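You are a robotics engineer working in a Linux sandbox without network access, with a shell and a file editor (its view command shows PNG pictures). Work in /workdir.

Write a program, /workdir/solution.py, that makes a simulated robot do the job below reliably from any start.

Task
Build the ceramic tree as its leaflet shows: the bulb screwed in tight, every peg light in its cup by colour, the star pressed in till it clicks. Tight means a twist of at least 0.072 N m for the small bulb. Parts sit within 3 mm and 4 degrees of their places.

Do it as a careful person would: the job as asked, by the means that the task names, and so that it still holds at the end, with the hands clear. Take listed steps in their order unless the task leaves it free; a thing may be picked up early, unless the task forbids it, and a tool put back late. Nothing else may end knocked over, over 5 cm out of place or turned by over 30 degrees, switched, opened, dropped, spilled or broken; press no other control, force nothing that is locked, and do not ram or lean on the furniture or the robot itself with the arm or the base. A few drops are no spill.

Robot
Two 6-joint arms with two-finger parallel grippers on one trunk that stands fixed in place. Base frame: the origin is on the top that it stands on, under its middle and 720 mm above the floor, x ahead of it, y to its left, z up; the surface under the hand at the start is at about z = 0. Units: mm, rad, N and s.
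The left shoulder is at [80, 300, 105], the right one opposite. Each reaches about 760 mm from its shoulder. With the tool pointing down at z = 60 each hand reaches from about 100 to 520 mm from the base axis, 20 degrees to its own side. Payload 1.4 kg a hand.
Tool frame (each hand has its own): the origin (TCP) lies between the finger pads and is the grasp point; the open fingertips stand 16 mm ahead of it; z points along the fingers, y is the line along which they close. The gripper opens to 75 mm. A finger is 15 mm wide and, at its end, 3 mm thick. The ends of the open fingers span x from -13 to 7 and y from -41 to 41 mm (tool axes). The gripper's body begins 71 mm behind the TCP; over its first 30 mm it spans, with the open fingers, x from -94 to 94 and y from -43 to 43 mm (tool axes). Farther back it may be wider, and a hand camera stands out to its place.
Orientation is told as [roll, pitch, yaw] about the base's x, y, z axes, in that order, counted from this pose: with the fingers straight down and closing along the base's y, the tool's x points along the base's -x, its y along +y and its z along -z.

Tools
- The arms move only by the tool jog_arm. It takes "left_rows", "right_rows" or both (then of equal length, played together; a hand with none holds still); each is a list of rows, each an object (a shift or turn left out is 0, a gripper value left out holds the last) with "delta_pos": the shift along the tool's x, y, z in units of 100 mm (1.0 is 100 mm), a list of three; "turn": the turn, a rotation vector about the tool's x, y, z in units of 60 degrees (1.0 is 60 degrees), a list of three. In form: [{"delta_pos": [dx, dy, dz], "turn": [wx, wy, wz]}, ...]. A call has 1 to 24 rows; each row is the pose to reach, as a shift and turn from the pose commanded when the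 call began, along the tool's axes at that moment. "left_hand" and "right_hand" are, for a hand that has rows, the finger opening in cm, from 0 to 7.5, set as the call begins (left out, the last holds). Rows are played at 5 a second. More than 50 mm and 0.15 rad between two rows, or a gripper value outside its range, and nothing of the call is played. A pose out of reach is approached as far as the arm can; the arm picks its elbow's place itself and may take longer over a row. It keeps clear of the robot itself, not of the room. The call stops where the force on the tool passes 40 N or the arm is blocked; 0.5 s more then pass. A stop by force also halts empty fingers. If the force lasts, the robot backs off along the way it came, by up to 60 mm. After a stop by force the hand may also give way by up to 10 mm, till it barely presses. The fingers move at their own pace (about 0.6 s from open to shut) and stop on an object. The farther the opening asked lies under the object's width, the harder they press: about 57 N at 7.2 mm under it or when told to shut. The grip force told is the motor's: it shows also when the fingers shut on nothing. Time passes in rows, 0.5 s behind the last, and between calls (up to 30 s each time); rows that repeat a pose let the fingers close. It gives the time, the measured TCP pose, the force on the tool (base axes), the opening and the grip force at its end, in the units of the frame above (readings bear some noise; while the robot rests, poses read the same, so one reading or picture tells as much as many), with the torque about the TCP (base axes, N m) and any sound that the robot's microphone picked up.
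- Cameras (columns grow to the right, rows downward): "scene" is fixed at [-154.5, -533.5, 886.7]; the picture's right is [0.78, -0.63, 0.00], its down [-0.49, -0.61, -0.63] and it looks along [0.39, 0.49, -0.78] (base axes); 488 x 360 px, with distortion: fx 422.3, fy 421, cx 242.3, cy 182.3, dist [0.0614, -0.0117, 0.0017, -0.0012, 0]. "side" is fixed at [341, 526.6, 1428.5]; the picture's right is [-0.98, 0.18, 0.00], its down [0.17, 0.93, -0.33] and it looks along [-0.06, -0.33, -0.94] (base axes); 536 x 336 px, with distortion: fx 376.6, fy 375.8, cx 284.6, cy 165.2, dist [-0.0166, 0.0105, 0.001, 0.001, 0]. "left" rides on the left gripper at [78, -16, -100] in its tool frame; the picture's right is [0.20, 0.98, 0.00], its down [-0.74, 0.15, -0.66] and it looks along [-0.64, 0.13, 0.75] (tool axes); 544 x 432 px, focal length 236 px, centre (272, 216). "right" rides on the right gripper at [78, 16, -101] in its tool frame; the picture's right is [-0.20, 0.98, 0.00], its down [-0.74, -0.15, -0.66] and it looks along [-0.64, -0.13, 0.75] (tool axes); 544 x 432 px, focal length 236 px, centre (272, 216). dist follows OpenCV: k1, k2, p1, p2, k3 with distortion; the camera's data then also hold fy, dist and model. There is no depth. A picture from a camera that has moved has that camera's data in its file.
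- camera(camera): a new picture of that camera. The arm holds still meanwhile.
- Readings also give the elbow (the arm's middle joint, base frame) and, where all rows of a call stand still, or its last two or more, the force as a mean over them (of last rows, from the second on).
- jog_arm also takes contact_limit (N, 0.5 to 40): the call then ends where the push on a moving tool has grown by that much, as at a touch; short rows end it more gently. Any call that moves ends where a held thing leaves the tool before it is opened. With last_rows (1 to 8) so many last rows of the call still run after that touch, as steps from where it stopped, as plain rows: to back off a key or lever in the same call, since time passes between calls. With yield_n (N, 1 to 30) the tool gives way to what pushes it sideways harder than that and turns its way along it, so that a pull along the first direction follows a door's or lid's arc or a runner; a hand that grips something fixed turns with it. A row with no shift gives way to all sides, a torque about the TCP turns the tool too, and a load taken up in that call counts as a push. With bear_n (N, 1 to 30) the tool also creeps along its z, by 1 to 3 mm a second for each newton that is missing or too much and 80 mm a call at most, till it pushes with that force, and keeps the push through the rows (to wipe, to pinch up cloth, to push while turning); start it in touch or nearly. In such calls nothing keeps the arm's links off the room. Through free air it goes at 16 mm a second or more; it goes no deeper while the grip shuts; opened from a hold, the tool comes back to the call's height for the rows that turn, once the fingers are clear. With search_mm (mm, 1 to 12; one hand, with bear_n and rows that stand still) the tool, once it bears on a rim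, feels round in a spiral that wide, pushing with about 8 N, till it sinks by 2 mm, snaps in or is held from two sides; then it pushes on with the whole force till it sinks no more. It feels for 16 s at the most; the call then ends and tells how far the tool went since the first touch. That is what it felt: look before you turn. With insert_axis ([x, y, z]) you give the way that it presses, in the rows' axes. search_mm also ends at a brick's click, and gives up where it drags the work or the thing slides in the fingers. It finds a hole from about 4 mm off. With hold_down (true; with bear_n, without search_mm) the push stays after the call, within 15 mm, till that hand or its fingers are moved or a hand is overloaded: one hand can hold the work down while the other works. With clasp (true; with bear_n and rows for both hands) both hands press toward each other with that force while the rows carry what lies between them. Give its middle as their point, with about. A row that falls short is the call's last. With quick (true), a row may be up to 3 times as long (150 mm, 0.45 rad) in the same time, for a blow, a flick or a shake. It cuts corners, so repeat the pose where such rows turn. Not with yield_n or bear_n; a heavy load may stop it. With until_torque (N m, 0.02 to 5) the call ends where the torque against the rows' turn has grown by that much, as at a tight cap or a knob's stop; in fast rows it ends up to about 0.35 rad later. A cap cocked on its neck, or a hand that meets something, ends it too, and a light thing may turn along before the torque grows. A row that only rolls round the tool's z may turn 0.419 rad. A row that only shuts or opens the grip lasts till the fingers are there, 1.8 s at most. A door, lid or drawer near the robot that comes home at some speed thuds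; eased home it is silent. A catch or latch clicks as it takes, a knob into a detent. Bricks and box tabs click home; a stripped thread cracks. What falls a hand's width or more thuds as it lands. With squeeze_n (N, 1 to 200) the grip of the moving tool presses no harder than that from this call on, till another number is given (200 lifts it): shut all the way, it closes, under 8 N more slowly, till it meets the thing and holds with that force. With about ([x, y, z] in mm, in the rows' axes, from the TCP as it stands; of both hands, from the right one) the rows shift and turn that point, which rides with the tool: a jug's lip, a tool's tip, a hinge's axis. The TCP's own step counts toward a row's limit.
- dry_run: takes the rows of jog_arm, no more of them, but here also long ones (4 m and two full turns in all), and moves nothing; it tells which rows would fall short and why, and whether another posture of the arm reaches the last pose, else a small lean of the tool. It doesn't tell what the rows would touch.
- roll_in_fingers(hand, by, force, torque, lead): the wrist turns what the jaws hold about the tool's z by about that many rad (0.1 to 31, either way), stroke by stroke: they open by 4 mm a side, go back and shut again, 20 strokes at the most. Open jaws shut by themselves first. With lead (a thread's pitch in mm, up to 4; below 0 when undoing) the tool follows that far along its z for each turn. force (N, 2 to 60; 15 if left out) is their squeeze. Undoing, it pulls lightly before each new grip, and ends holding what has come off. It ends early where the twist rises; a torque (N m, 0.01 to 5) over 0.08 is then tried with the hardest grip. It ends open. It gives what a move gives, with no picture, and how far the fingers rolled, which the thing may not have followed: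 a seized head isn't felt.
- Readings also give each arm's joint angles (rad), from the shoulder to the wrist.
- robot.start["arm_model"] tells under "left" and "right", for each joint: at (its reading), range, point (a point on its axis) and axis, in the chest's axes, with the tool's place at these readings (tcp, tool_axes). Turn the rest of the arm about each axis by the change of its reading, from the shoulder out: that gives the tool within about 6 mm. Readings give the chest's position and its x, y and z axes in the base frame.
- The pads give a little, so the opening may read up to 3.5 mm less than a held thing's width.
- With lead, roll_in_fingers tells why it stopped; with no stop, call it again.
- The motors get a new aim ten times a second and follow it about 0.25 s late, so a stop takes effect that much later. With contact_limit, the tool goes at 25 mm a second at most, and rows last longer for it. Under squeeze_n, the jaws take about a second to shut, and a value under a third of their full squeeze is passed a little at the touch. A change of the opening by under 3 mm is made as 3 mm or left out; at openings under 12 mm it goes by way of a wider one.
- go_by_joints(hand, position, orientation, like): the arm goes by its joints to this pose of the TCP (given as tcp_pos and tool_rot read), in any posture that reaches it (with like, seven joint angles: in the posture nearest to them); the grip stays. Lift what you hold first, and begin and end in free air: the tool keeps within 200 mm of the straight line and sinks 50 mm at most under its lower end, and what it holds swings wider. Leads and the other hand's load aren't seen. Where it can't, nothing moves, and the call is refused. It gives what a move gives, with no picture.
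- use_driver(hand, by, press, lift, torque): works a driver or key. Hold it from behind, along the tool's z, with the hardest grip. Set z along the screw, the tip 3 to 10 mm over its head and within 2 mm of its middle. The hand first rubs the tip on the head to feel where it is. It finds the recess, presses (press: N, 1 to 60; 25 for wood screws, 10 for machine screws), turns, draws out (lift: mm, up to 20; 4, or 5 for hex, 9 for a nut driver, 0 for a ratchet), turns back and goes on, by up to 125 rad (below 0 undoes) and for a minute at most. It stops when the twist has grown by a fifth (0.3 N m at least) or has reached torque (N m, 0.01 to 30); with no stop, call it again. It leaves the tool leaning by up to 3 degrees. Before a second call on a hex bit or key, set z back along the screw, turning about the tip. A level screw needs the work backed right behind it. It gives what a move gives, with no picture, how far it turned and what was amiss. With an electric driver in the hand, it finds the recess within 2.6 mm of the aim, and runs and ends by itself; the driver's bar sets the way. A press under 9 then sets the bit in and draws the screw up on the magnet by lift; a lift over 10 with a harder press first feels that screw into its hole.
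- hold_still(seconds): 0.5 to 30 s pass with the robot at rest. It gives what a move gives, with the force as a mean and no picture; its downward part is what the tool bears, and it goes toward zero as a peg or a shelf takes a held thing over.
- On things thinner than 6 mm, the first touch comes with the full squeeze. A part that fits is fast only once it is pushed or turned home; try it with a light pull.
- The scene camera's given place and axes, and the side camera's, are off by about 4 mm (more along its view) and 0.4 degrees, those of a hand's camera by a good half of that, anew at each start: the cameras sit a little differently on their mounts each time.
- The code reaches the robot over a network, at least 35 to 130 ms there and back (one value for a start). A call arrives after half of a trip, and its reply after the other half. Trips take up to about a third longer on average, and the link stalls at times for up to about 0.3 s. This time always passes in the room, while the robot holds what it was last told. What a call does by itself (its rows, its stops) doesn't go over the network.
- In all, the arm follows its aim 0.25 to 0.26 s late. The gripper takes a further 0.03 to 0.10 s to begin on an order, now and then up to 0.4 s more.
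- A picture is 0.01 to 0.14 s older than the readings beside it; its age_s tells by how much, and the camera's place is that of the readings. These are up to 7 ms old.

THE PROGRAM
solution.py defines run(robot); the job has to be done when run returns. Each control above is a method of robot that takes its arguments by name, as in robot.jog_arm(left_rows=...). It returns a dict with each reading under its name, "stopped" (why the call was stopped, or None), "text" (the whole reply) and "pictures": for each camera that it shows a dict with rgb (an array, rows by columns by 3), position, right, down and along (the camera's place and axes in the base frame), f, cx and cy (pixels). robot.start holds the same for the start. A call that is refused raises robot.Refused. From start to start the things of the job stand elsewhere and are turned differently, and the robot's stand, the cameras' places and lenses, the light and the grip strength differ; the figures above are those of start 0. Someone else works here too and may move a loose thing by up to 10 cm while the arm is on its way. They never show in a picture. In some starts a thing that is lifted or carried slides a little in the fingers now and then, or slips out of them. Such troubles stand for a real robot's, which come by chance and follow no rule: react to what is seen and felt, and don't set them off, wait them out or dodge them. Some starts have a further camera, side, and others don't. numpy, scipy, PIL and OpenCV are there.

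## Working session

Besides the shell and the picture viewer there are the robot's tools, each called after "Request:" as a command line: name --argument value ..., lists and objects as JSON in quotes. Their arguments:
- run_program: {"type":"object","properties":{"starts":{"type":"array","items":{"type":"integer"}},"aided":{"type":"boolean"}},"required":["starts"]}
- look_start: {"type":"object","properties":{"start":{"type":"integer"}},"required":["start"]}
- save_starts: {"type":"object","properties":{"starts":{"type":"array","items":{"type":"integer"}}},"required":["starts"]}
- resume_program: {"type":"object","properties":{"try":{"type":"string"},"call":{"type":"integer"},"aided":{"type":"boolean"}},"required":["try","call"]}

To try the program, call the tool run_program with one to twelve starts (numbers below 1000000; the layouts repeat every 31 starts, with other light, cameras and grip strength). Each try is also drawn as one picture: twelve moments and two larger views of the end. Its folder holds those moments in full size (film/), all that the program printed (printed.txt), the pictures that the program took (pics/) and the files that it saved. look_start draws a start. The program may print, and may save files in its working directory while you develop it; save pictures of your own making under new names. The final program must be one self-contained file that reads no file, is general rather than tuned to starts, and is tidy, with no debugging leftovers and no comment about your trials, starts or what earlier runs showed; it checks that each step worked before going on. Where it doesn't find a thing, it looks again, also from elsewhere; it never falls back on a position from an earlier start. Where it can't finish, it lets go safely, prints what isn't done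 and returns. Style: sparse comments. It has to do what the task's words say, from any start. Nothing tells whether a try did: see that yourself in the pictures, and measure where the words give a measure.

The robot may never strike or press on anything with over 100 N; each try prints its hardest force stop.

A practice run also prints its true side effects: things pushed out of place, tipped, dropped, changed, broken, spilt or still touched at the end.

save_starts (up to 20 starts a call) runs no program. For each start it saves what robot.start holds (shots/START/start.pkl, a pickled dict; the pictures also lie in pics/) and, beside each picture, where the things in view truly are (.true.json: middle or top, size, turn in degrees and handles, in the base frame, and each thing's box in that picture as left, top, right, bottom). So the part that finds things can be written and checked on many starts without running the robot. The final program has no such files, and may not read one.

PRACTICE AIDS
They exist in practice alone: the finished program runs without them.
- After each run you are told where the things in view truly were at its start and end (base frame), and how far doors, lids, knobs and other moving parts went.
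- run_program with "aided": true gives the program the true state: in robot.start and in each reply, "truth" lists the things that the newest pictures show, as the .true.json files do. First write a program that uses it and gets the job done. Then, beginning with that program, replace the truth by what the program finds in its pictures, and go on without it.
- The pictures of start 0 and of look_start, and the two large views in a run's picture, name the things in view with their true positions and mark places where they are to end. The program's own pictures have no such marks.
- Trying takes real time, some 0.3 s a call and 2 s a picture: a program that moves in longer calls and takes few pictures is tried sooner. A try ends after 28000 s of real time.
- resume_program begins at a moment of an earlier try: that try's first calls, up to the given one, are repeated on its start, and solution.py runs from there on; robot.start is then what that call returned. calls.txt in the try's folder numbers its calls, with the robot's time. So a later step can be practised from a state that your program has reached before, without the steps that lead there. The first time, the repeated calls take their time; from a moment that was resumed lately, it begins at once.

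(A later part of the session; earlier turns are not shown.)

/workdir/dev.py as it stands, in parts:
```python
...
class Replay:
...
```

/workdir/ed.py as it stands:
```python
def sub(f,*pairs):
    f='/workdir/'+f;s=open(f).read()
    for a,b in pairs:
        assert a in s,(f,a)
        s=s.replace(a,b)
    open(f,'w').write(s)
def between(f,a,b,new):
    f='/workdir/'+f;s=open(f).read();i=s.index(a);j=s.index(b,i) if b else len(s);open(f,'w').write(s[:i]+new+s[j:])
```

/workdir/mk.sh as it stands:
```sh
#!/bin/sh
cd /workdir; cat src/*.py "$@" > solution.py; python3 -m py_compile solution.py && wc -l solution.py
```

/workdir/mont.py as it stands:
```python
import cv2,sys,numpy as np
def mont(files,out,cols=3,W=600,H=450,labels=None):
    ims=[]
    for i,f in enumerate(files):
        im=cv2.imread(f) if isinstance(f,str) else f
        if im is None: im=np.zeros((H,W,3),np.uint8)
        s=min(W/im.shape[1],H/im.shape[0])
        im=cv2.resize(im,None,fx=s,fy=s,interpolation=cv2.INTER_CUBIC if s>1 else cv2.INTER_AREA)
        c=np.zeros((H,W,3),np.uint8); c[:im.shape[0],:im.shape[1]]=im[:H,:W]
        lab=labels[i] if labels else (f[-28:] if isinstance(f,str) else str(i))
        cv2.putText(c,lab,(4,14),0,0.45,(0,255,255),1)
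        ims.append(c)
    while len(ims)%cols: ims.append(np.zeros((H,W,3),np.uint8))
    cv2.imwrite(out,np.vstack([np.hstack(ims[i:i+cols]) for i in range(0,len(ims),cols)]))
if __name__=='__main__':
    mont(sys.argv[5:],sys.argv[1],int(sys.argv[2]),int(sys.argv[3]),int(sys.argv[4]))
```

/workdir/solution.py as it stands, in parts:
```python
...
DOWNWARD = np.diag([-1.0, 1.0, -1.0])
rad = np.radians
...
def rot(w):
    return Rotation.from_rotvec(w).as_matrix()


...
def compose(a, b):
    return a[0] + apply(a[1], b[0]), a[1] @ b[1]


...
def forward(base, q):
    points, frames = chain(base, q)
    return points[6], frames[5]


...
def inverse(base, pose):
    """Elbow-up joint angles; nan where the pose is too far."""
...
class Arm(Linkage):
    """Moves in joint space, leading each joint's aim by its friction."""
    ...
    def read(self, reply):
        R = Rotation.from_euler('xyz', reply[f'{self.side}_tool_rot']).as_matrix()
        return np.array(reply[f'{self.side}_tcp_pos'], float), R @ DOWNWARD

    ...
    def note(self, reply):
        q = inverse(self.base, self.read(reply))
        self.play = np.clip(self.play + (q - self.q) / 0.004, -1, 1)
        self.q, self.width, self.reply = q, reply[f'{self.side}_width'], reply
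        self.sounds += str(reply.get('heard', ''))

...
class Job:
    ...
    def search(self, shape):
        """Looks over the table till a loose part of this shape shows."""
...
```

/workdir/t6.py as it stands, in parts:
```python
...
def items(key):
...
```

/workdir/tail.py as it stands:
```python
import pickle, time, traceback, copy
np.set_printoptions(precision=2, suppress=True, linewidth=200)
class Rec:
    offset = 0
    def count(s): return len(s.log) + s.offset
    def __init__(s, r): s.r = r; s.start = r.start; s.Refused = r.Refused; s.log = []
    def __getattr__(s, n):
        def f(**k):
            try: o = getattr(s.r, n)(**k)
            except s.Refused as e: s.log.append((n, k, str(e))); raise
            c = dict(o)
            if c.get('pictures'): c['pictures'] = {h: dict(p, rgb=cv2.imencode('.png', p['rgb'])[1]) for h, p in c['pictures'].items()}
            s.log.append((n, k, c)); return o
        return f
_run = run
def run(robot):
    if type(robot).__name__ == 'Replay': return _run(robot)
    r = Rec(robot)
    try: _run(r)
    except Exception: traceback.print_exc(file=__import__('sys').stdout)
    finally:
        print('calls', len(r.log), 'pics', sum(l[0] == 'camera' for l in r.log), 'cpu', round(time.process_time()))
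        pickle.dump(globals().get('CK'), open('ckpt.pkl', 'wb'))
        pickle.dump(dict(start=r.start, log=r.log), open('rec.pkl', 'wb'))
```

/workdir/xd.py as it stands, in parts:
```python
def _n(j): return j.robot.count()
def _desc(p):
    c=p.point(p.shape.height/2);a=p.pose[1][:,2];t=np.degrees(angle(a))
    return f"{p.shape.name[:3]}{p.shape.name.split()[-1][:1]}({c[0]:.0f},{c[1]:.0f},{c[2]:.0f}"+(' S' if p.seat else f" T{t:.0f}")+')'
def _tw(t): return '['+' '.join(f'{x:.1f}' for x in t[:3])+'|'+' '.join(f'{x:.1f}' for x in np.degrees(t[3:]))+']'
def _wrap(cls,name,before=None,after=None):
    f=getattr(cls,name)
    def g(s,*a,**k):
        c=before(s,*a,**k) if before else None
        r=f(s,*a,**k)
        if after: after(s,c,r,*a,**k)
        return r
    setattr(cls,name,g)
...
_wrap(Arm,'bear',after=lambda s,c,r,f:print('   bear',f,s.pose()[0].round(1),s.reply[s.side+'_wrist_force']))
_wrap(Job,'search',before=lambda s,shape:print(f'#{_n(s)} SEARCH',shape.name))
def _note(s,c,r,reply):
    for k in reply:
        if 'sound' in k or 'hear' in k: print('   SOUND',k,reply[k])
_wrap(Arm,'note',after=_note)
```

```bash
cd /workdir && cat o1.txt o2.txt | cut -c1-600; ps aux --sort=-%cpu | head -3 | cut -c1-150
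```

```text
3 ok 55s rbul4>3 llar2>0 lred2>1 rred3>1 lred4>1 ryel2>1 ryel1>2 ryel1>1 rmed2>0 lblu2>1 rblu2>1 lblu2>1 lblu2>2 lsma2>0 lora2>1 rora3>1 rora1>3 rsta2>0
9 ok 100s rbul3>1RELAY rbul2>0 llar2>0 lred2>1 lred2>1 lred3>1 ryel2>1 ryel4>2 ryel8>1 rmed2>0 rblu1>1 lblu2>1 rblu2>1 FETCHblul(154,196,5.8 T90 y105) lblu10>2 lsma2>0 rora1>1 lora2>1 rora1>3 rsta2>0
11 ok 80s rbul1>0 llar2>0 lred2>1 lred2>1 FETCHredl(165,320,6.0 T90 y179) lred4>3 ryel2>1 ryel1>2 ryel6>2RELAY ryel4>4 rmed3>0 lblu2>1 lblu2>1 lblu2>1 rblu3>1 lsma2>0 lora2>1 lora2>3 rora5>1 rsta4>0
26 ok 75s rbul3>5 lred2>1RELAY llar2>0 lred1>1 lred2>1 lred4>1 ryel2>1 ryel2>1 ryel2>2 rmed2>0 lblu1>1 lblu2>1 lblu2>1 rblu4>1 lsma2>0 lora2>1 rora1>3 rora4>1 rsta2>0
31 ok 70s FETCHbulb(391,-416,21.6 T95 y-50) rbul5>0 lred1>1RELAY llar2>0 lred2>1 lred2>1 lred5>1 ryel1>1 ryel1>1 ryel2>1 rmed2>0 lblu1>2 lblu2>1 lblu2>1 rblu2>1 lsma2>0 lora2>1 rora2>1 rora1>3 rsta2>0
32 ok 55s rbul1>0 llar2>0 lred1>1 lred1>1 lred2>1 ryel1>1 ryel1>1 ryel1>1 rmed2>0 lblu1>1 lblu2>1 rblu2>1 rblu2>1 rsma2>0 lora2>1 rora3>1 rora1>3 rsta2>0
33 ok 60s rbul1>0 lred1>1RELAY llar2>0 lred2>1 lred2>1 lred2>1 ryel1>1 lyel3>1 ryel2>1 rmed2>0 rblu1>1 lblu2>1 lblu2>2 rblu4>1 lsma2>0 lora2>1 rora2>1 rora2>3 rsta3>0
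36 ok 95s rbul1>0 lred1>1RELAY llar2>0 lred2>1 lred2>1 lred4>1 ryel1>1 ryel2>1 ryel2>2 rmed2>0 lblu1>1 lblu1>1 rblu3>1 FETCHblul(206,-202,6.1 T89 y-129) rblu3>2RELAY rblu5>3 lsma2>0 rora1>1 lora2>1 rora1>3 rsta2>0
37 ok 67s rbul8>1 rred4>2RELAY llar2>0 lred2>1 rred4>2 lred4>1 ryel1>1 ryel1>2 ryel2>1 rmed2>0 lblu1>1 lblu2>1 lblu2>1 rblu2>1 lsma1>0 rora1>1 lora2>1 rora1>3 rsta2>0
39 ok 84s rbul1>0 lsma1>0RELAY lred1>1RELAY llar2>0 lred1>1 lred2>1 lred2>1 ryel2>1 ryel2>1 ryel3>2RELAY ryel4>2 rmed2>0 lblu1>1 lblu2>1 rblu2>1 lblu2>2 lsma1>0 lora2>1 rora3>1 rora3>3 rsta2>0
41 ok 71s rbul11>0 lred2>1RELAY llar2>0 lred1>1 lred2>1 lred2>1 ryel2>1 lyel3>1 ryel8>inf ryel4>4 rmed3>0 rblu1>1 lblu2>1 lblu2>1 lblu2>1 lsma2>0 rora2>1 lora2>1 lora2>3 rsta7>0
43 ok 59s rbul14bulb(319,-414,21.0 T95 y-107)>2 llar2>0 lred2>1 lred2>1 lred4>2 ryel1>1 ryel2>1 lyel2>1 rmed2>0 lblu2>1 lblu1>2 rblu2>1 rblu4>1 lsma2>0 lora2>1 rora2>1 rora3>3 rsta2>0
46 ok 63s rbul11>2 llar2>0 lred2>1 lred2>1 lred4>1 ryel1>1 ryel2>1 ryel2>2 rmed2>0 lblu1>1 lblu2>1 rblu2>1 lblu2>1 lsma1>0 lora2>1 rora3>1 rora2>3 rsta2>0
47 ok 100s rbul5>1RELAY rbul2>1 lred1>1RELAY llar2>0 lred1>1 lred2>1 lred2>1 ryel1>1 ryel1>1 lyel1>1 rmed2>0 lblu2>1 lblu2>1 rblu2>1 FETCHblul(122,241,5.9 T89 y-168) lblu10>2 lsma2>0 lora1>1 rora3>1 rora1>3 rsta2>0
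48 ok 77s rbul1>0 llar2>0 lred1>1 lred1>1 lred7>1RELAY lred4>3 ryel2>1 ryel2>1 ryel4>2RELAY ryel5>2 rmed2>0 lblu1>1 lblu3>1 rblu2>1 lblu2>2 lsma2>0 lora1>1 rora1>4 rora4>1 rsta2>0
49 ok 73s FETCHbulb(385,-333,20.7 T92 y38) rbul4>2 lred1>1RELAY llar2>0 lred1>1 lred2>1 lred2>1 ryel1>1 lyel2>1 ryel4>1 rmed2>0 lblu1>1 lblu2>1 rblu2>1 lblu2>2 lsma2>0 rora2>1 lora2>1 rora3>3 rsta4>0
USER       PID %CPU %MEM    VSZ   RSS TTY      STAT START   TIME COMMAND
root      4713  0.2  0.0      0     0 ?        I    21:26   0:06 [kdamond.0]
```

```bash
cd /workdir && ls runs/016_start3 runs/016_start3/film | head -30 | tr '\n' ' '; cat > e3.py <<'E'
from ed import *
sub('xd.py',("def _n(j): return j.robot.count()\n","""def _n(j): return j.robot.count()
_print=print
def print(*a,**k):
    s=' '.join(str(x) for x in a)
    if k.get('file') or any(w in s for w in('TROUBLE','not finished','calls ','FETCH','SEARCH','SOUND')): _print(s[:130],**k)
    if not globals().get('__name__')=='old':
        with open('trace.txt','a') as f: f.write(s+'\\n')
    else: _print(s)
"""),
("_wrap(Job,'search'","_wrap(Job,'fetch',before=lambda s,p:print(f'#{_n(s)} FETCH',_desc(p)))\n_wrap(Job,'inspect',after=lambda s,c,r:print(f'#{_n(s)} inspected',[_desc(p) for p in s.room.parts if p.lost]))\n_wrap(Job,'search'"),
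("print('   SOUND',k,reply[k])","print('   SOUND',s.robot.count(),reply[k])"))
E
python3 e3.py && ./mk.sh xd.py xk.py tail.py && (nohup sh -c 'while true; do free -m | awk "/Mem/{print \$3}" >> /workdir/mem.txt; sleep 60; done' > /dev/null 2>&1 &)
```

```text
runs/016_start3: calls.txt ckpt.pkl film film.png pics printed.txt rec.pkl solution.py  runs/016_start3/film: 00_0s.png 01_40s.png 02_93s.png 03_164s.png 04_230s.png 05_369s.png 06_511s.png 07_778s.png 08_909s.png 09_1061s.png 10_1308s.png 11_1468s.png 1822 solution.py
```

Request:
run_program --starts '[9,11,26,31,36,47,48,49]' --aided true

```text
start 9: the program ran to its end; ended at 2175 s after 1107 calls; force stops 0; side effects: none; picture: runs/018_start9/film.png
truly, at the start (base frame, mm): large tree tier middle [458.0, 349.0, 43.0], turned 87.0 degrees; red peg light middle [270.0, 415.0, 29.0], turned -90.0 degrees; yellow peg light middle [204.0, -240.0, 6.0], turned 79.0 degrees; red peg light middle [270.0, 295.0, 29.0], turned -90.0 degrees; yellow peg light middle [275.0, -375.0, 29.0], turned -90.0 degrees; red peg light middle [188.0, 140.0, 17.0], turned -147.0 degrees; yellow peg light middle [298.0, -550.0, 6.0], turned -11.0 degrees; medium tree tier middle [410.0, -270.0, 41.0], turned -78.0 degrees; blue peg light middle [270.0, 375.0, 29.0], turned -90.0 degrees; blue peg light middle [300.0, -199.0, 27.0], turned -145.0 degrees; blue peg light middle [159.0, 194.0, 6.0], turned 15.0 degrees; blue peg light middle [275.0, -335.0, 29.0], turned -90.0 degrees; small tree tier middle [438.0, 104.0, 43.0], turned -142.0 degrees; orange peg light middle [270.0, 335.0, 29.0], turned -90.0 degrees; orange peg light middle [304.0, -296.0, 27.0], turned -66.0 degrees; orange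 peg light middle [315.0, -410.0, 27.0], turned -149.0 degrees
truly, at the end (base frame, mm): large tree tier middle [296.0, 88.0, 73.0], turned 30.0 degrees; red peg light middle [296.0, 5.0, 69.0], turned 160.0 degrees; yellow peg light middle [296.0, 171.0, 69.0], turned 10.0 degrees; yellow peg light middle [224.0, 46.0, 69.0], turned -121.0 degrees; medium tree tier middle [296.0, 88.0, 121.0], turned -60.0 degrees; blue peg light middle [326.0, 38.0, 122.0], turned -169.0 degrees; blue peg light middle [267.0, 139.0, 122.0], turned -65.0 degrees; blue peg light middle [347.0, 118.0, 122.0], turned 133.0 degrees; blue peg light middle [246.0, 59.0, 122.0], turned -41.0 degrees; small tree tier middle [296.0, 88.0, 169.0], turned -90.0 degrees; orange peg light middle [270.0, 335.0, 29.0], turned -90.0 degrees; orange peg light middle [297.0, 54.0, 174.0], turned 24.0 degrees; orange peg light middle [325.0, 104.0, 174.0], turned -108.0 degrees; small bulb middle [295.0, 87.0, 68.0], turned 165.0 degrees; yellow star middle [435.0, -410.0, 43.0], turned -90.0 degrees; tree parts board middle [375.0, -340.0, 13.0], turned -90.0 degrees
#100 TROUBLE the bulb has turned in the fingers
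#462 TROUBLE the right arm stopped: out of reach
#469 TROUBLE the right arm stopped: out of reach
#477 TROUBLE the right arm stopped: out of reach
#727 FETCH blul(154,197,6 T89)
#887 SEARCH orange peg light
#894 FETCH oral(21,-668,6 T90)
#898 TROUBLE the orange peg light has moved
#899 SEARCH orange peg light
#907 FETCH oral(21,-668,6 T90)
#911 TROUBLE the orange peg light has moved
#912 SEARCH orange peg light
#920 FETCH oral(21,-668,6 T90)
#924 TROUBLE the orange peg light has moved
#924 SEARCH orange peg light
#932 FETCH oral(21,-668,6 T90)
#936 TROUBLE the orange peg light has moved
#936 SEARCH orange peg light
#944 FETCH oral(21,-668,6 T90)
#948 TROUBLE the orange peg light has moved
#948 SEARCH orange peg light
#956 FETCH oral(21,-668,6 T90)
#960 TROUBLE the orange peg light has moved
#960 SEARCH orange peg light
#968 FETCH oral(21,-668,6 T90)
#972 TROUBLE the orange peg light has moved
#973 SEARCH orange peg light
#981 FETCH oral(21,-668,6 T90)
#985 TROUBLE the orange peg light has moved
#985 SEARCH orange peg light
#993 FETCH oral(21,-668,6 T90)
#997 TROUBLE the orange peg light has moved
#997 SEARCH orange peg light
#1005 FETCH oral(21,-668,6 T90)
#1009 TROUBLE the orange peg light has moved
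#1009 SEARCH orange peg light
#1017 FETCH oral(21,-668,6 T90)
#1021 TROUBLE the orange peg light has moved
#1021 SEARCH orange peg light
#1033 TROUBLE the orange peg light has moved
#1033 SEARCH orange peg light
#1045 TROUBLE the orange peg light has moved
#1045 SEARCH orange peg light
#1057 TROUBLE the orange peg light has moved
#1057 SEARCH orange peg light
#1069 TROUBLE the orange peg light has moved
#1069 SEARCH orange peg light
#1081 TROUBLE the orange peg light has moved
#1081 SEARCH orange peg light
#1093 TROUBLE the orange peg light has moved
#1093 SEARCH orange peg light
#1105 TROUBLE the orange peg light has moved
The tree is not finished: the orange peg light is not in its place.
calls 1107 pics 208 cpu 324

start 11: the program ran to its end; ended at 1935 s after 1032 calls; force stops 0; side effects: none; picture: runs/018_start11/film.png
truly, at the start (base frame, mm): large tree tier middle [417.0, 467.0, 43.0], turned 71.0 degrees; red peg light middle [270.0, 515.0, 29.0], turned -90.0 degrees; yellow peg light middle [305.0, -178.0, 16.0], turned -101.0 degrees; red peg light middle [270.0, 395.0, 29.0], turned -90.0 degrees; red peg light middle [163.0, 321.0, 6.0], turned -91.0 degrees; yellow peg light middle [290.0, -403.0, 27.0], turned -98.0 degrees; medium tree tier middle [398.0, -200.0, 41.0], turned -77.0 degrees; blue peg light middle [270.0, 475.0, 29.0], turned -90.0 degrees; blue peg light middle [263.0, -146.0, 29.0], turned -89.0 degrees; blue peg light middle [270.0, 355.0, 29.0], turned -90.0 degrees; blue peg light middle [264.0, -266.0, 29.0], turned -89.0 degrees; small tree tier middle [420.0, 27.0, 33.0], turned -80.0 degrees; orange peg light middle [270.0, 435.0, 29.0], turned -90.0 degrees; orange peg light middle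 [264.0, -226.0, 29.0], turned -89.0 degrees; orange peg light middle [140.0, -365.0, 6.0], turned -55.0 degrees; small bulb middle [345.0, -341.0, 37.0], turned -89.0 degrees
truly, at the end (base frame, mm): large tree tier middle [296.0, 185.0, 73.0], turned 30.0 degrees; red peg light middle [368.0, 227.0, 69.0], turned -112.0 degrees; yellow peg light middle [296.0, 269.0, 69.0], turned 15.0 degrees; red peg light middle [223.0, 227.0, 69.0], turned -138.0 degrees; yellow peg light middle [224.0, 144.0, 69.0], turned -30.0 degrees; medium tree tier middle [296.0, 186.0, 121.0], turned -60.0 degrees; blue peg light middle [267.0, 237.0, 122.0], turned -59.0 degrees; blue peg light middle [346.0, 215.0, 122.0], turned -78.0 degrees; blue peg light middle [245.0, 157.0, 122.0], turned -41.0 degrees; small tree tier middle [297.0, 186.0, 169.0], turned -120.0 degrees; orange peg light middle [102.0, 331.0, 6.0], turned 19.0 degrees; orange peg light middle [169.0, 200.0, 6.0], turned -72.0 degrees; small bulb middle [296.0, 186.0, 68.0], turned -24.0 degrees; yellow star middle [425.0, -340.0, 43.0], turned -89.0 degrees; tree work board middle [355.0, 345.0, 11.0], turned -90.0 degrees; tree parts board middle [364.0, -270.0, 13.0], turned -89.0 degrees
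#268 FETCH redl(166,321,6 T90)
#288 TROUBLE the red peg light has moved
#292 TROUBLE the red peg light has moved
#553 TROUBLE the right arm cannot reach there
   SOUND 801 thud
#803 TROUBLE the orange peg light does not sit right [0.0 0.0 0.0|0.0 0.0 0.0] 0.0
#839 TROUBLE the orange peg light does not sit right [0.0 0.0 0.0|0.0 0.0 0.0] 0.0
#876 TROUBLE the orange peg light does not sit right [0.0 0.0 0.0|0.0 0.0 0.0] 0.0
#876 SEARCH orange peg light
#898 TROUBLE the left arm stopped: out of reach
#901 TROUBLE the orange peg light has moved
#907 TROUBLE the left arm stopped: out of reach
#913 TROUBLE the left arm stopped: out of reach
#919 TROUBLE the left arm stopped: out of reach
#920 FETCH oral(168,199,6 T90)
#925 TROUBLE the left arm stopped: out of reach
#960 TROUBLE the orange peg light does not sit right [0.0 0.0 0.0|0.0 0.0 0.0] 0.0
#970 TROUBLE the left arm stopped: out of reach
#977 TROUBLE the left arm stopped: out of reach
#984 TROUBLE the left arm stopped: out of reach
#990 TROUBLE the left arm stopped: out of reach
#991 FETCH oral(168,200,6 T89)
#996 TROUBLE the left arm stopped: out of reach
#1001 TROUBLE the left arm stopped: out of reach
#1002 FETCH oral(168,198,6 T89)
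#1008 TROUBLE the left arm stopped: out of reach
#1015 TROUBLE the left arm stopped: out of reach
#1022 TROUBLE the left arm stopped: out of reach
#1028 TROUBLE the left arm stopped: out of reach
The tree is not finished: the orange peg light is not in its place.
calls 1032 pics 168 cpu 284

start 26: the program ran to its end; ended at 292 s after 124 calls; force stops 0; side effects: none; picture: runs/018_start26/film.png
truly, at the start (base frame, mm): large tree tier middle [384.0, 405.0, 43.0], turned 162.0 degrees; red peg light middle [239.0, 444.0, 27.0], turned -93.0 degrees; yellow peg light middle [197.0, -237.0, 27.0], turned -22.0 degrees; red peg light middle [257.0, 306.0, 16.0], turned -89.0 degrees; yellow peg light middle [243.0, -356.0, 27.0], turned 64.0 degrees; yellow peg light middle [308.0, -501.0, 17.0], turned -37.0 degrees; medium tree tier middle [396.0, -277.0, 41.0], turned 173.0 degrees; blue peg light middle [220.0, 375.0, 29.0], turned -90.0 degrees; blue peg light middle [225.0, -215.0, 29.0], turned -90.0 degrees; blue peg light middle [268.0, -325.0, 16.0], turned 100.0 degrees; small tree tier middle [370.0, 53.0, 43.0], turned 84.0 degrees; orange peg light middle [220.0, 335.0, 29.0], turned -90.0 degrees; orange peg light middle [264.0, -293.0, 16.0], turned 87.0 degrees; orange peg light middle [255.0, -418.0, 27.0], turned 45.0 degrees; small bulb middle [352.0, -392.0, 21.0], turned -91.0 degrees; yellow star middle [385.0, -410.0, 43.0], turned -90.0 degrees
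truly, at the end (base frame, mm): large tree tier middle [384.0, 405.0, 43.0], turned 162.0 degrees; red peg light middle [239.0, 443.0, 27.0], turned -93.0 degrees; yellow peg light middle [197.0, -237.0, 27.0], turned -22.0 degrees; red peg light middle [257.0, 306.0, 16.0], turned -89.0 degrees; yellow peg light middle [243.0, -356.0, 27.0], turned 64.0 degrees; yellow peg light middle [308.0, -501.0, 17.0], turned -37.0 degrees; medium tree tier middle [396.0, -277.0, 41.0], turned 173.0 degrees; blue peg light middle [220.0, 374.0, 29.0], turned -90.0 degrees; blue peg light middle [225.0, -215.0, 29.0], turned -90.0 degrees; blue peg light middle [181.0, 233.0, 27.0], turned -12.0 degrees; blue peg light middle [268.0, -325.0, 16.0], turned 100.0 degrees; small tree tier middle [370.0, 53.0, 43.0], turned 84.0 degrees; orange peg light middle [220.0, 334.0, 29.0], turned -90.0 degrees; orange peg light middle [264.0, -293.0, 16.0], turned 87.0 degrees; orange peg light middle [255.0, -418.0, 27.0], turned 45.0 degrees; small bulb middle [246.0, 86.0, 75.0], turned -117.0 degrees
 no grip brings the bulb to its place
#123 FETCH bulb(684,-603,25 T0)
#123 TROUBLE no grip brings the bulb to its place
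#123 FETCH bulb(684,-603,25 T0)
#123 TROUBLE no grip brings the bulb to its place
#123 FETCH bulb(684,-603,25 T0)
#123 TROUBLE no grip brings the bulb to its place
#123 FETCH bulb(684,-603,25 T0)
#123 TROUBLE no grip brings the bulb to its place
#123 TROUBLE the bulb is not in its place
#123 FETCH bulb(684,-603,25 T0)
#123 TROUBLE no grip brings the bulb to its place
#123 FETCH bulb(684,-603,25 T0)
#123 TROUBLE no grip brings the bulb to its place
#123 FETCH bulb(684,-603,25 T0)
#123 TROUBLE no grip brings the bulb to its place
#123 FETCH bulb(684,-603,25 T0)
#123 TROUBLE no grip brings the bulb to its place
#123 FETCH bulb(684,-603,25 T0)
#123 TROUBLE no grip brings the bulb to its place
#123 FETCH bulb(684,-603,25 T0)
#123 TROUBLE no grip brings the bulb to its place
#123 FETCH bulb(684,-603,25 T0)
#123 TROUBLE no grip brings the bulb to its place
#123 FETCH bulb(684,-603,25 T0)
#123 TROUBLE no grip brings the bulb to its place
#123 FETCH bulb(684,-603,25 T0)
#123 TROUBLE no grip brings the bulb to its place
#123 FETCH bulb(684,-603,25 T0)
#123 TROUBLE no grip brings the bulb to its place
#123 FETCH bulb(684,-603,25 T0)
#123 TROUBLE no grip brings the bulb to its place
#123 FETCH bulb(684,-603,25 T0)
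#123 TROUBLE no grip brings the bulb to its place
#123 TROUBLE the bulb is not in its place
#123 FETCH bulb(684,-603,25 T0)
#123 TROUBLE no grip brings the bulb to its place
#123 FETCH bulb(684,-603,25 T0)
#123 TROUBLE no grip brings the bulb to its place
#123 FETCH bulb(684,-603,25 T0)
#123 TROUBLE no grip brings the bulb to its place
#123 FETCH bulb(684,-603,25 T0)
#123 TROUBLE no grip brings the bulb to its place
#123 FETCH bulb(684,-603,25 T0)
#123 TROUBLE no grip brings the bulb to its place
#123 FETCH bulb(684,-603,25 T0)
#123 TROUBLE no grip brings the bulb to its place
#123 FETCH bulb(684,-603,25 T0)
#123 TROUBLE no grip brings the bulb to its place
#123 FETCH bulb(684,-603,25 T0)
#123 TROUBLE no grip brings the bulb to its place
#123 FETCH bulb(684,-603,25 T0)
#123 TROUBLE no grip brings the bulb to its place
#123 FETCH bulb(684,-603,25 T0)
#123 TROUBLE no grip brings the bulb to its place
#123 FETCH bulb(684,-603,25 T0)
#123 TROUBLE no grip brings the bulb to its place
#123 FETCH bulb(684,-603,25 T0)
#123 TROUBLE no grip brings the bulb to its place
The tree is not finished: the bulb is not in its place.
calls 124 pics 34 cpu 157

start 31: the program ran to its end; ended at 586 s after 265 calls; force stops 0; side effects: none; picture: runs/018_start31/film.png
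truly, at the start (base frame, mm): large tree tier middle [409.0, 387.0, 43.0], turned -96.0 degrees; red peg light middle [240.0, 503.0, 6.0], turned 170.0 degrees; yellow peg light middle [321.0, -270.0, 27.0], turned -5.0 degrees; red peg light middle [270.0, 295.0, 29.0], turned -90.0 degrees; yellow peg light middle [275.0, -375.0, 29.0], turned -90.0 degrees; red peg light middle [308.0, 171.0, 27.0], turned 123.0 degrees; yellow peg light middle [332.0, -480.0, 27.0], turned 79.0 degrees; medium tree tier middle [431.0, -263.0, 41.0], turned 169.0 degrees; blue peg light middle [216.0, 258.0, 27.0], turned 78.0 degrees; blue peg light middle [275.0, -335.0, 29.0], turned -90.0 degrees; small tree tier middle [464.0, 106.0, 43.0], turned 131.0 degrees; orange peg light middle [270.0, 335.0, 29.0], turned -90.0 degrees; orange peg light middle [314.0, -320.0, 27.0], turned -72.0 degrees; orange peg light middle [275.0, -415.0, 29.0], turned -90.0 degrees; small bulb middle [393.0, -416.0, 21.0], turned 31.0 degrees; yellow star middle [435.0, -410.0, 43.0], turned -90.0 degrees
truly, at the end (base frame, mm): large tree tier middle [393.0, 361.0, 43.0], turned -97.0 degrees; red peg light middle [240.0, 503.0, 6.0], turned 170.0 degrees; yellow peg light middle [321.0, -270.0, 27.0], turned -5.0 degrees; red peg light middle [270.0, 295.0, 29.0], turned -90.0 degrees; yellow peg light middle [275.0, -375.0, 29.0], turned -90.0 degrees; red peg light middle [308.0, 171.0, 27.0], turned 123.0 degrees; yellow peg light middle [332.0, -480.0, 27.0], turned 79.0 degrees; medium tree tier middle [431.0, -263.0, 41.0], turned 169.0 degrees; blue peg light middle [270.0, 375.0, 29.0], turned -90.0 degrees; blue peg light middle [216.0, 258.0, 27.0], turned 78.0 degrees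; blue peg light middle [275.0, -335.0, 29.0], turned -90.0 degrees; small tree tier middle [464.0, 106.0, 43.0], turned 131.0 degrees; orange peg light middle [270.0, 335.0, 29.0], turned -90.0 degrees; orange peg light middle [314.0, -320.0, 27.0], turned -72.0 degrees; orange peg light middle [275.0, -415.0, 29.0], turned -90.0 degrees; small bulb middle [414.0, 78.0, 20.0], turned 12.0 degrees
#52 FETCH bulb(391,-416,22 T95)
#71 SEARCH bulb
#73 FETCH bulb(390,-415,21 T93)
#93 TROUBLE the bulb has moved
#261 TROUBLE the left arm stopped: stopped in row 9 (left hand): the held thing left the tool; the commanded pose is now the measu
#263 TROUBLE there is no room to turn the bulb
The tree is not finished: there is no room to turn the bulb.
calls 265 pics 45 cpu 63

start 36: the program ran to its end; ended at 745 s after 399 calls; force stops 0; side effects: none; picture: runs/018_start36/film.png
truly, at the start (base frame, mm): large tree tier middle [446.0, 421.0, 43.0], turned -1.0 degrees; yellow peg light middle [271.0, -374.0, 29.0], turned -89.0 degrees; medium tree tier middle [413.0, -220.0, 41.0], turned -98.0 degrees; blue peg light middle [294.0, 374.0, 27.0], turned -74.0 degrees; blue peg light middle [203.0, -200.0, 6.0], turned -40.0 degrees; blue peg light middle [307.0, -320.0, 16.0], turned 101.0 degrees; small tree tier middle [464.0, -3.0, 40.0], turned 95.0 degrees; orange peg light middle [313.0, -393.0, 27.0], turned -21.0 degrees; small bulb middle [351.0, -408.0, 37.0], turned -89.0 degrees; yellow star middle [431.0, -407.0, 43.0], turned -89.0 degrees; tree work board middle [355.0, 245.0, 11.0], turned -90.0 degrees; tree parts board middle [370.0, -338.0, 13.0], turned -89.0 degrees; tree stand middle [295.0, 87.0, 33.0], turned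 -90.0 degrees; tree leaflet middle [640.0, 10.0, 133.0], turned -90.0 degrees
truly, at the end (base frame, mm): large tree tier middle [296.0, 85.0, 73.0], turned -91.0 degrees; red peg light middle [227.0, 127.0, 72.0], turned -17.0 degrees; red peg light middle [295.0, 1.0, 69.0], turned 179.0 degrees; yellow peg light middle [271.0, -374.0, 29.0], turned -89.0 degrees; red peg light middle [369.0, 126.0, 69.0], turned 55.0 degrees; yellow peg light middle [307.0, -471.0, 27.0], turned 157.0 degrees; medium tree tier middle [413.0, -220.0, 41.0], turned -98.0 degrees; blue peg light middle [294.0, 374.0, 27.0], turned -74.0 degrees; blue peg light middle [203.0, -200.0, 6.0], turned -40.0 degrees; blue peg light middle [228.0, 244.0, 27.0], turned -48.0 degrees; blue peg light middle [307.0, -320.0, 16.0], turned 101.0 degrees; small tree tier middle [464.0, -3.0, 40.0], turned 95.0 degrees; orange peg light middle [270.0, 335.0, 29.0], turned -90.0 degrees; orange peg light middle [313.0, -393.0, 27.0], turned -21.0 degrees; small bulb middle [295.0, 87.0, 68.0], turned -30.0 degrees; yellow star middle [431.0, -407.0, 43.0], turned -89.0 degrees
#316 TROUBLE the left arm stopped: stopped in row 8 (left hand): the arm was blocked (forearm on something outside); the commanded
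#319 TROUBLE the left arm stopped: stopped in row 5 (left hand): the arm was blocked; the commanded pose is now the measured one
#322 TROUBLE the left arm stopped: stopped in row 5 (left hand): the arm was blocked; the commanded pose is now the measured one
#325 TROUBLE the left arm stopped: stopped in row 5 (left hand): the arm was blocked (forearm on something outside); the commanded
#328 TROUBLE the left arm stopped: stopped in row 5 (left hand): the arm was blocked (forearm on something outside); the commanded
#331 TROUBLE the left arm stopped: stopped in row 6 (left hand): the arm was blocked (forearm on something outside); the commanded
#334 TROUBLE the left arm stopped: stopped in row 5 (left hand): the arm was blocked (forearm on something outside); the commanded
#337 TROUBLE the left arm stopped: stopped in row 6 (left hand): the arm was blocked (forearm on something outside); the commanded
#340 TROUBLE the left arm stopped: stopped in row 6 (left hand): the arm was blocked (forearm on something outside); the commanded
#343 TROUBLE the left arm stopped: stopped in row 5 (left hand): the arm was blocked (forearm on something outside); the commanded
#346 TROUBLE the left arm stopped: stopped in row 7 (left hand): the arm was blocked (forearm on something outside); the commanded
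#349 TROUBLE the left arm stopped: stopped in row 6 (left hand): the arm was blocked (forearm on something outside); the commanded
#352 TROUBLE the left arm stopped: stopped in row 5 (left hand): the arm was blocked (forearm on something outside); the commanded
#357 TROUBLE the left arm stopped: stopped in row 13 (left hand): the arm was blocked (forearm on something outside); the commande
#360 TROUBLE the left arm stopped: stopped in row 4 (left hand): the arm was blocked (forearm on something outside); the commanded
#363 TROUBLE the left arm stopped: stopped in row 5 (left hand): the arm was blocked (forearm on something outside); the commanded
#366 TROUBLE the red peg light has moved
#396 TROUBLE the red peg light does not sit right [0.2 -0.2 10.9|4.9 4.7 0.3] 0.8966480446927374
The tree is not finished: the red peg light is not in its place.
calls 399 pics 65 cpu 63

start 47: the program ran to its end; ended at 1614 s after 945 calls; force stops 0; side effects: none; picture: runs/018_start47/film.png
truly, at the start (base frame, mm): large tree tier middle [419.0, 391.0, 43.0], turned -84.0 degrees; red peg light middle [169.0, 481.0, 17.0], turned -137.0 degrees; medium tree tier middle [368.0, -238.0, 41.0], turned 133.0 degrees; blue peg light middle [125.0, 238.0, 6.0], turned 101.0 degrees; small tree tier middle [376.0, 162.0, 43.0], turned -124.0 degrees; small bulb middle [336.0, -381.0, 21.0], turned 141.0 degrees; yellow star middle [383.0, -401.0, 43.0], turned -89.0 degrees; tree parts board middle [321.0, -332.0, 13.0], turned -89.0 degrees; tree work board middle [305.0, 245.0, 11.0], turned -90.0 degrees; tree stand middle [245.0, 87.0, 33.0], turned -90.0 degrees; tree leaflet middle [590.0, 10.0, 133.0], turned -90.0 degrees
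truly, at the end (base frame, mm): large tree tier middle [244.0, 88.0, 73.0], turned -150.0 degrees; yellow peg light middle [245.0, 171.0, 69.0], turned -88.0 degrees; red peg light middle [172.0, 129.0, 69.0], turned -150.0 degrees; medium tree tier middle [244.0, 87.0, 121.0], turned -150.0 degrees; blue peg light middle [215.0, 138.0, 122.0], turned -60.0 degrees; blue peg light middle [295.0, 116.0, 122.0], turned 93.0 degrees; blue peg light middle [194.0, 58.0, 122.0], turned -9.0 degrees; small tree tier middle [243.0, 88.0, 169.0], turned -90.0 degrees; orange peg light middle [214.0, 104.0, 174.0], turned 6.0 degrees; small bulb middle [245.0, 88.0, 68.0], turned -77.0 degrees; yellow star middle [243.0, 88.0, 221.0], turned 91.0 degrees; tree parts board middle [321.0, -332.0, 13.0], turned -89.0 degrees; tree work board middle [305.0, 245.0, 11.0], turned -90.0 degrees; tree stand middle [245.0, 88.0, 33.0], turned -90.0 degrees
#386 TROUBLE the right arm cannot reach there
#663 FETCH blul(122,241,6 T90)
#668 TROUBLE the left arm stopped: out of reach
#669 FETCH blul(122,241,6 T90)
#672 TROUBLE the left arm stopped: out of reach
#673 FETCH blul(122,241,6 T90)
   SOUND 929 snap
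calls 945 pics 150 cpu 146

start 48: the program ran to its end; ended at 773 s after 334 calls; force stops 0; side effects: none; picture: runs/018_start48/film.png
truly, at the start (base frame, mm): large tree tier middle [439.0, 438.0, 43.0], turned 105.0 degrees; medium tree tier middle [340.0, -256.0, 41.0], turned -2.0 degrees; small tree tier middle [386.0, 42.0, 39.0], turned -30.0 degrees; orange peg light middle [292.0, 393.0, 27.0], turned 91.0 degrees; orange peg light middle [250.0, -257.0, 16.0], turned -95.0 degrees; small bulb middle [288.0, -373.0, 37.0], turned -93.0 degrees; yellow star middle [368.0, -377.0, 43.0], turned -93.0 degrees; tree work board middle [305.0, 295.0, 11.0], turned -90.0 degrees; tree parts board middle [312.0, -304.0, 13.0], turned -93.0 degrees; tree stand middle [245.0, 137.0, 33.0], turned -90.0 degrees; tree leaflet middle [590.0, 60.0, 133.0], turned -90.0 degrees
truly, at the end (base frame, mm): large tree tier middle [245.0, 136.0, 73.0], turned 31.0 degrees; red peg light middle [172.0, 177.0, 69.0], turned 171.0 degrees; yellow peg light middle [145.0, -193.0, 6.0], turned 87.0 degrees; red peg light middle [246.0, 53.0, 69.0], turned -100.0 degrees; red peg light middle [122.0, 261.0, 6.0], turned 90.0 degrees; yellow peg light middle [180.0, -455.0, 17.0], turned 24.0 degrees; medium tree tier middle [340.0, -256.0, 41.0], turned -2.0 degrees; blue peg light middle [190.0, -158.0, 27.0], turned 152.0 degrees; blue peg light middle [220.0, 305.0, 29.0], turned -90.0 degrees; small tree tier middle [386.0, 41.0, 39.0], turned -30.0 degrees; orange peg light middle [292.0, 393.0, 27.0], turned 90.0 degrees; orange peg light middle [250.0, -257.0, 16.0], turned -95.0 degrees; orange peg light middle [253.0, -418.0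, 27.0], turned 131.0 degrees; small bulb middle [244.0, 136.0, 68.0], turned -22.0 degrees; yellow star middle [368.0, -377.0, 43.0], turned -93.0 degrees; tree parts board middle [312.0, -304.0, 13.0], turned -93.0 degrees
#282 TROUBLE the left arm stopped: out of reach
#285 TROUBLE the left arm stopped: out of reach
#288 TROUBLE the left arm stopped: out of reach
#291 TROUBLE the left arm stopped: out of reach
#294 TROUBLE the left arm stopped: out of reach
#297 TROUBLE the left arm stopped: out of reach
#300 TROUBLE the left arm stopped: out of reach
#303 TROUBLE the left arm stopped: out of reach
#306 TROUBLE the left arm stopped: out of reach
#309 TROUBLE the left arm stopped: out of reach
#312 TROUBLE the left arm stopped: out of reach
#315 TROUBLE the left arm stopped: out of reach
#318 TROUBLE the left arm stopped: out of reach
#321 TROUBLE the left arm stopped: out of reach
#324 TROUBLE the left arm stopped: out of reach
#327 TROUBLE the left arm stopped: out of reach
#330 TROUBLE the left arm stopped: out of reach
#333 TROUBLE the left arm stopped: out of reach
The tree is not finished: the red peg light is not in its place.
calls 334 pics 50 cpu 213

start 49: the program ran to its end; ended at 1708 s after 1030 calls; force stops 0; side effects: none; picture: runs/018_start49/film.png
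truly, at the start (base frame, mm): large tree tier middle [433.0, 440.0, 43.0], turned 14.0 degrees; yellow peg light middle [272.0, -180.0, 29.0], turned -94.0 degrees; yellow peg light middle [297.0, -314.0, 27.0], turned -5.0 degrees; red peg light middle [312.0, 238.0, 27.0], turned 3.0 degrees; yellow peg light middle [256.0, -446.0, 6.0], turned -159.0 degrees; medium tree tier middle [417.0, -196.0, 41.0], turned 44.0 degrees; blue peg light middle [239.0, -160.0, 27.0], turned 139.0 degrees; blue peg light middle [270.0, 305.0, 29.0], turned -90.0 degrees; blue peg light middle [266.0, -260.0, 29.0], turned -94.0 degrees; small tree tier middle [456.0, 89.0, 43.0], turned -47.0 degrees; orange peg light middle [269.0, -220.0, 29.0], turned -94.0 degrees; orange peg light middle [213.0, -361.0, 27.0], turned 64.0 degrees; small bulb middle [382.0, -331.0, 21.0], turned 119.0 degrees; yellow star middle [420.0, -346.0, 43.0], turned -94.0 degrees; tree work board middle [355.0, 295.0, 11.0], turned -90.0 degrees; tree parts board middle [366.0, -272.0, 13.0], turned -94.0 degrees
truly, at the end (base frame, mm): large tree tier middle [296.0, 138.0, 73.0], turned -28.0 degrees; red peg light middle [367.0, 182.0, 69.0], turned -74.0 degrees; yellow peg light middle [294.0, 221.0, 69.0], turned 74.0 degrees; red peg light middle [223.0, 177.0, 69.0], turned -35.0 degrees; yellow peg light middle [225.0, 94.0, 69.0], turned -107.0 degrees; medium tree tier middle [296.0, 136.0, 121.0], turned 120.0 degrees; blue peg light middle [267.0, 186.0, 122.0], turned 97.0 degrees; blue peg light middle [347.0, 166.0, 122.0], turned -80.0 degrees; blue peg light middle [245.0, 107.0, 122.0], turned -59.0 degrees; small tree tier middle [295.0, 136.0, 169.0], turned -90.0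 degrees; orange peg light middle [266.0, 152.0, 174.0], turned -149.0 degrees; orange peg light middle [324.0, 152.0, 174.0], turned -70.0 degrees; orange peg light middle [296.0, 103.0, 174.0], turned -146.0 degrees; small bulb middle [296.0, 137.0, 68.0], turned -162.0 degrees; yellow star middle [295.0, 136.0, 221.0], turned 91.0 degrees; tree work board middle [355.0, 295.0, 11.0], turned -90.0 degrees
#52 FETCH bulb(385,-333,21 T93)
#65 TROUBLE the right arm stopped: stopped in row 2 (right hand): the held thing left the tool; the commanded pose is now the meas
#86 TROUBLE the bulb has moved
#90 TROUBLE the bulb has moved
#580 TROUBLE the right arm cannot reach there
#922 TROUBLE the star did not go in
#937 TROUBLE the star did not go in
#952 TROUBLE the star did not go in
   SOUND 1013 snap
calls 1030 pics 155 cpu 108
```

```bash
cd /workdir; sort -n mem.txt | tail -1; ls -l --time-style=full-iso runs/018_start*/printed.txt runs/018_start9/solution.py | awk '{print $7,$9}' | cut -c1-8,19- | tr '\n' ' '; cat > t28.py <<'E'
from dev import *
import re
for d in sorted(glob.glob(sys.argv[1])):
    R=Replay(d);arms={h:Arm(R,h) for h in('left','right')};seen=0
    for i,(n,k,o) in enumerate(R.log):
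        if isinstance(o,str) or n=='camera': continue
        for h,a in arms.items():
            aims=None
            if n=='go_by_joints' and k['hand']==h: a.aim=inverse(a.base,(np.array(k['position']),Rotation.from_euler('xyz',k['orientation']).as_matrix()@DOWNWARD))
            elif n=='jog_arm' and h+'_rows' in k:
                aims=np.array([inverse(a.base,compose(forward(a.base,a.aim),(np.array(r['delta_pos'])*100,rot(np.array(r['turn'])*rad(60))))) for r in k[h+'_rows']]);a.aim=aims[-1]
            else: continue
            q0=a.q;a.note(o)
            if aims is not None and (o['stopped'] or 'out of reach' in o['text']) and seen<int(sys.argv[2]):
                seen+=1;t=o['text'];m=re.search('[^\n]*(out of reach|stopped)[^\n]*',t).group(0)
                print(d[5:],i+1,h,len(aims),m[:230]);print('    from',q0.round(2),'aim',a.aim.round(2),'got',a.q.round(2),'tcp',a.read(o)[0].round())
E
python3 t28.py 'runs/018_start*' 2
```

```text
1912
23:01:13 runs/018_start11/printed.txt 22:17:25 runs/018_start26/printed.txt 22:21:40 runs/018_start31/printed.txt 22:26:06 runs/018_start36/printed.txt 22:53:55 runs/018_start47/printed.txt 22:27:21 runs/018_start48/printed.txt 22:59:26 runs/018_start49/printed.txt 23:06:43 runs/018_start9/printed.txt 22:04:41 runs/018_start9/solution.py 018_start11 897 left 5 left hand out of reach, approached as far as the arm can: row 1 (row 1: the arm would meet the robot's body; short by 4.0 mm and 0.0 rad)
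    from [-1.47 -0.51  2.5   1.26 -0.33  1.35] aim [-1.47 -0.47  2.6   1.12 -0.33  1.35] got [-1.47 -0.48  2.59  1.16 -0.33  1.34] tcp [164. 208.  50.]
018_start11 906 left 2 left hand out of reach, approached as far as the arm can: row 1 (row 1: the arm would meet the robot's body; short by 4.0 mm and 0.017 rad)
    from [-0.9  -0.71  2.67  1.05  0.09  1.94] aim [-0.89 -0.7   2.67  1.05  0.09  1.94] got [-0.89 -0.71  2.67  1.05  0.09  1.95] tcp [172. 202.  29.]
018_start26 109 right 19 stopped in row 8 (right hand): the held thing left the tool; the commanded pose is now the measured one
    from [ 0.75  0.2   1.81  0.71 -0.6   0.85] aim [ 0.76  0.36  1.64  1.   -0.09 -0.27] got [ 0.77  0.28  1.72  0.85 -0.34  0.29] tcp [274.   2.  81.]
018_start31 260 left 11 stopped in row 9 (left hand): the held thing left the tool; the commanded pose is now the measured one
    from [-0.74  0.34  1.64  1.16 -0.   -0.09] aim [-0.86  0.27  1.72  1.12  0.    0.81] got [-0.81  0.32  1.68  1.16 -0.02  0.5 ] tcp [290.  94.  71.]
018_start36 315 left 12 stopped in row 8 (left hand): the arm was blocked (forearm on something outside); the commanded pose is now the measured one
    from [ 0.33  0.24  1.58  1.29  0.12 -0.82] aim [ 1.1   0.43  1.73  1.26  0.3  -0.74] got [ 0.89  0.37  1.7   1.26  0.25 -0.77] tcp [295. 476.  68.]
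018_start36 318 left 6 stopped in row 5 (left hand): the arm was blocked; the commanded pose is now the measured one
    from [ 0.88  0.37  1.7   1.26  0.25 -0.77] aim [ 1.1   0.43  1.73  1.26  0.3  -0.74] got [ 0.89  0.37  1.7   1.27  0.3  -0.74] tcp [297. 472.  72.]
018_start47 667 left 13 left hand out of reach, approached as far as the arm can: row 9 (row 9: the arm would meet the robot's body; short by 6.0 mm and 0.017 rad)
    from [ 0.41 -0.4   1.8   1.3   0.    0.  ] aim [-0.3  -0.34  2.49  1.2   0.16 -0.44] got [-0.28 -0.33  2.48  1.2   0.15 -0.41] tcp [129. 236.  49.]
018_start47 671 left 5 left hand out of reach, approached as far as the arm can: row 1 (row 1: the arm would meet the robot's body; short by 29.0 mm and 0.035 rad)
    from [-0.28 -0.37  2.4   1.31  0.15 -0.42] aim [-0.3  -0.34  2.49  1.2   0.16 -0.44] got [-0.28 -0.37  2.4   1.31  0.15 -0.42] tcp [129. 235.  73.]
018_start48 281 left 8 left hand out of reach, approached as far as the arm can: row 4 (row 4: the arm would meet the robot's body; short by 14.0 mm and 0.07 rad)
    from [-0.68 -0.52  2.21  1.38 -0.11 -0.37] aim [-0.61 -0.45  2.49  1.29 -0.19 -0.57] got [-0.62 -0.45  2.44  1.3  -0.18 -0.53] tcp [129. 260.  64.]
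018_start48 284 left 5 left hand out of reach, approached as far as the arm can: row 1 (row 1: the arm would meet the robot's body; short by 16.0 mm and 0.07 rad)
    from [-0.62 -0.46  2.45  1.3  -0.18 -0.53] aim [-0.61 -0.45  2.49  1.29 -0.19 -0.57] got [-0.62 -0.45  2.45  1.3  -0.18 -0.53] tcp [129. 260.  64.]
018_start49 64 right 2 stopped in row 2 (right hand): the held thing left the tool; the commanded pose is now the measured one
    from [ 0.73  0.68  1.3   1.18 -0.04  0.02] aim [ 0.73  0.69  1.3   1.18 -0.03  0.02] got [ 0.73  0.69  1.31  1.18 -0.03  0.02] tcp [343. -39.  24.]
018_start9 461 right 8 right hand out of reach, approached as far as the arm can: row 3 (row 3: the arm would meet the robot's body; short by 4.0 mm and 0.0 rad)
    from [ 0.66 -0.75  2.68  0.84  0.36  0.73] aim [ 0.66 -0.75  2.73  0.79  0.36  0.72] got [ 0.66 -0.75  2.71  0.81  0.37  0.72] tcp [ 196. -235.   26.]
018_start9 468 right 9 right hand out of reach, approached as far as the arm can: row 4 (row 4: the arm would meet the robot's body; short by 5.0 mm and 0.0 rad)
    from [ 0.68 -0.75  2.68  0.84  0.38  0.74] aim [ 0.68 -0.75  2.73  0.79  0.38  0.74] got [ 0.68 -0.75  2.7   0.82  0.38  0.74] tcp [ 195. -235.   27.]
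```

```bash
cd /workdir && python3 - <<'E'
import cv2,glob,numpy as np
F=sorted(glob.glob('runs/018_start36/film/*.png'));print([f[-12:] for f in F])
a=[cv2.resize(cv2.imread(f),(660,490)) for f in (F[0],F[9])]
from dev import *
R=Replay('runs/018_start36');print(R.start['pictures'].keys())
cams=[(i+1,l) for i,l in enumerate(R.log) if l[0]=='camera']
b=[cv2.resize(cv2.imdecode(list(cams[k][1][2]['pictures'].values())[0]['rgb'],1)[...,::-1],(330,262)) for k in (2,3,7,8)]
cv2.imwrite('v/a.png',np.vstack([np.hstack(a),np.hstack(b)]))
E
```

```text
['lm/00_0s.png', 'm/01_26s.png', 'm/02_60s.png', 'm/03_86s.png', '/04_143s.png', '/05_178s.png', '/06_238s.png', '/07_304s.png', '/08_380s.png', '/09_471s.png', '/10_614s.png', '/11_745s.png']
dict_keys(['scene', 'right', 'left', 'side'])
```

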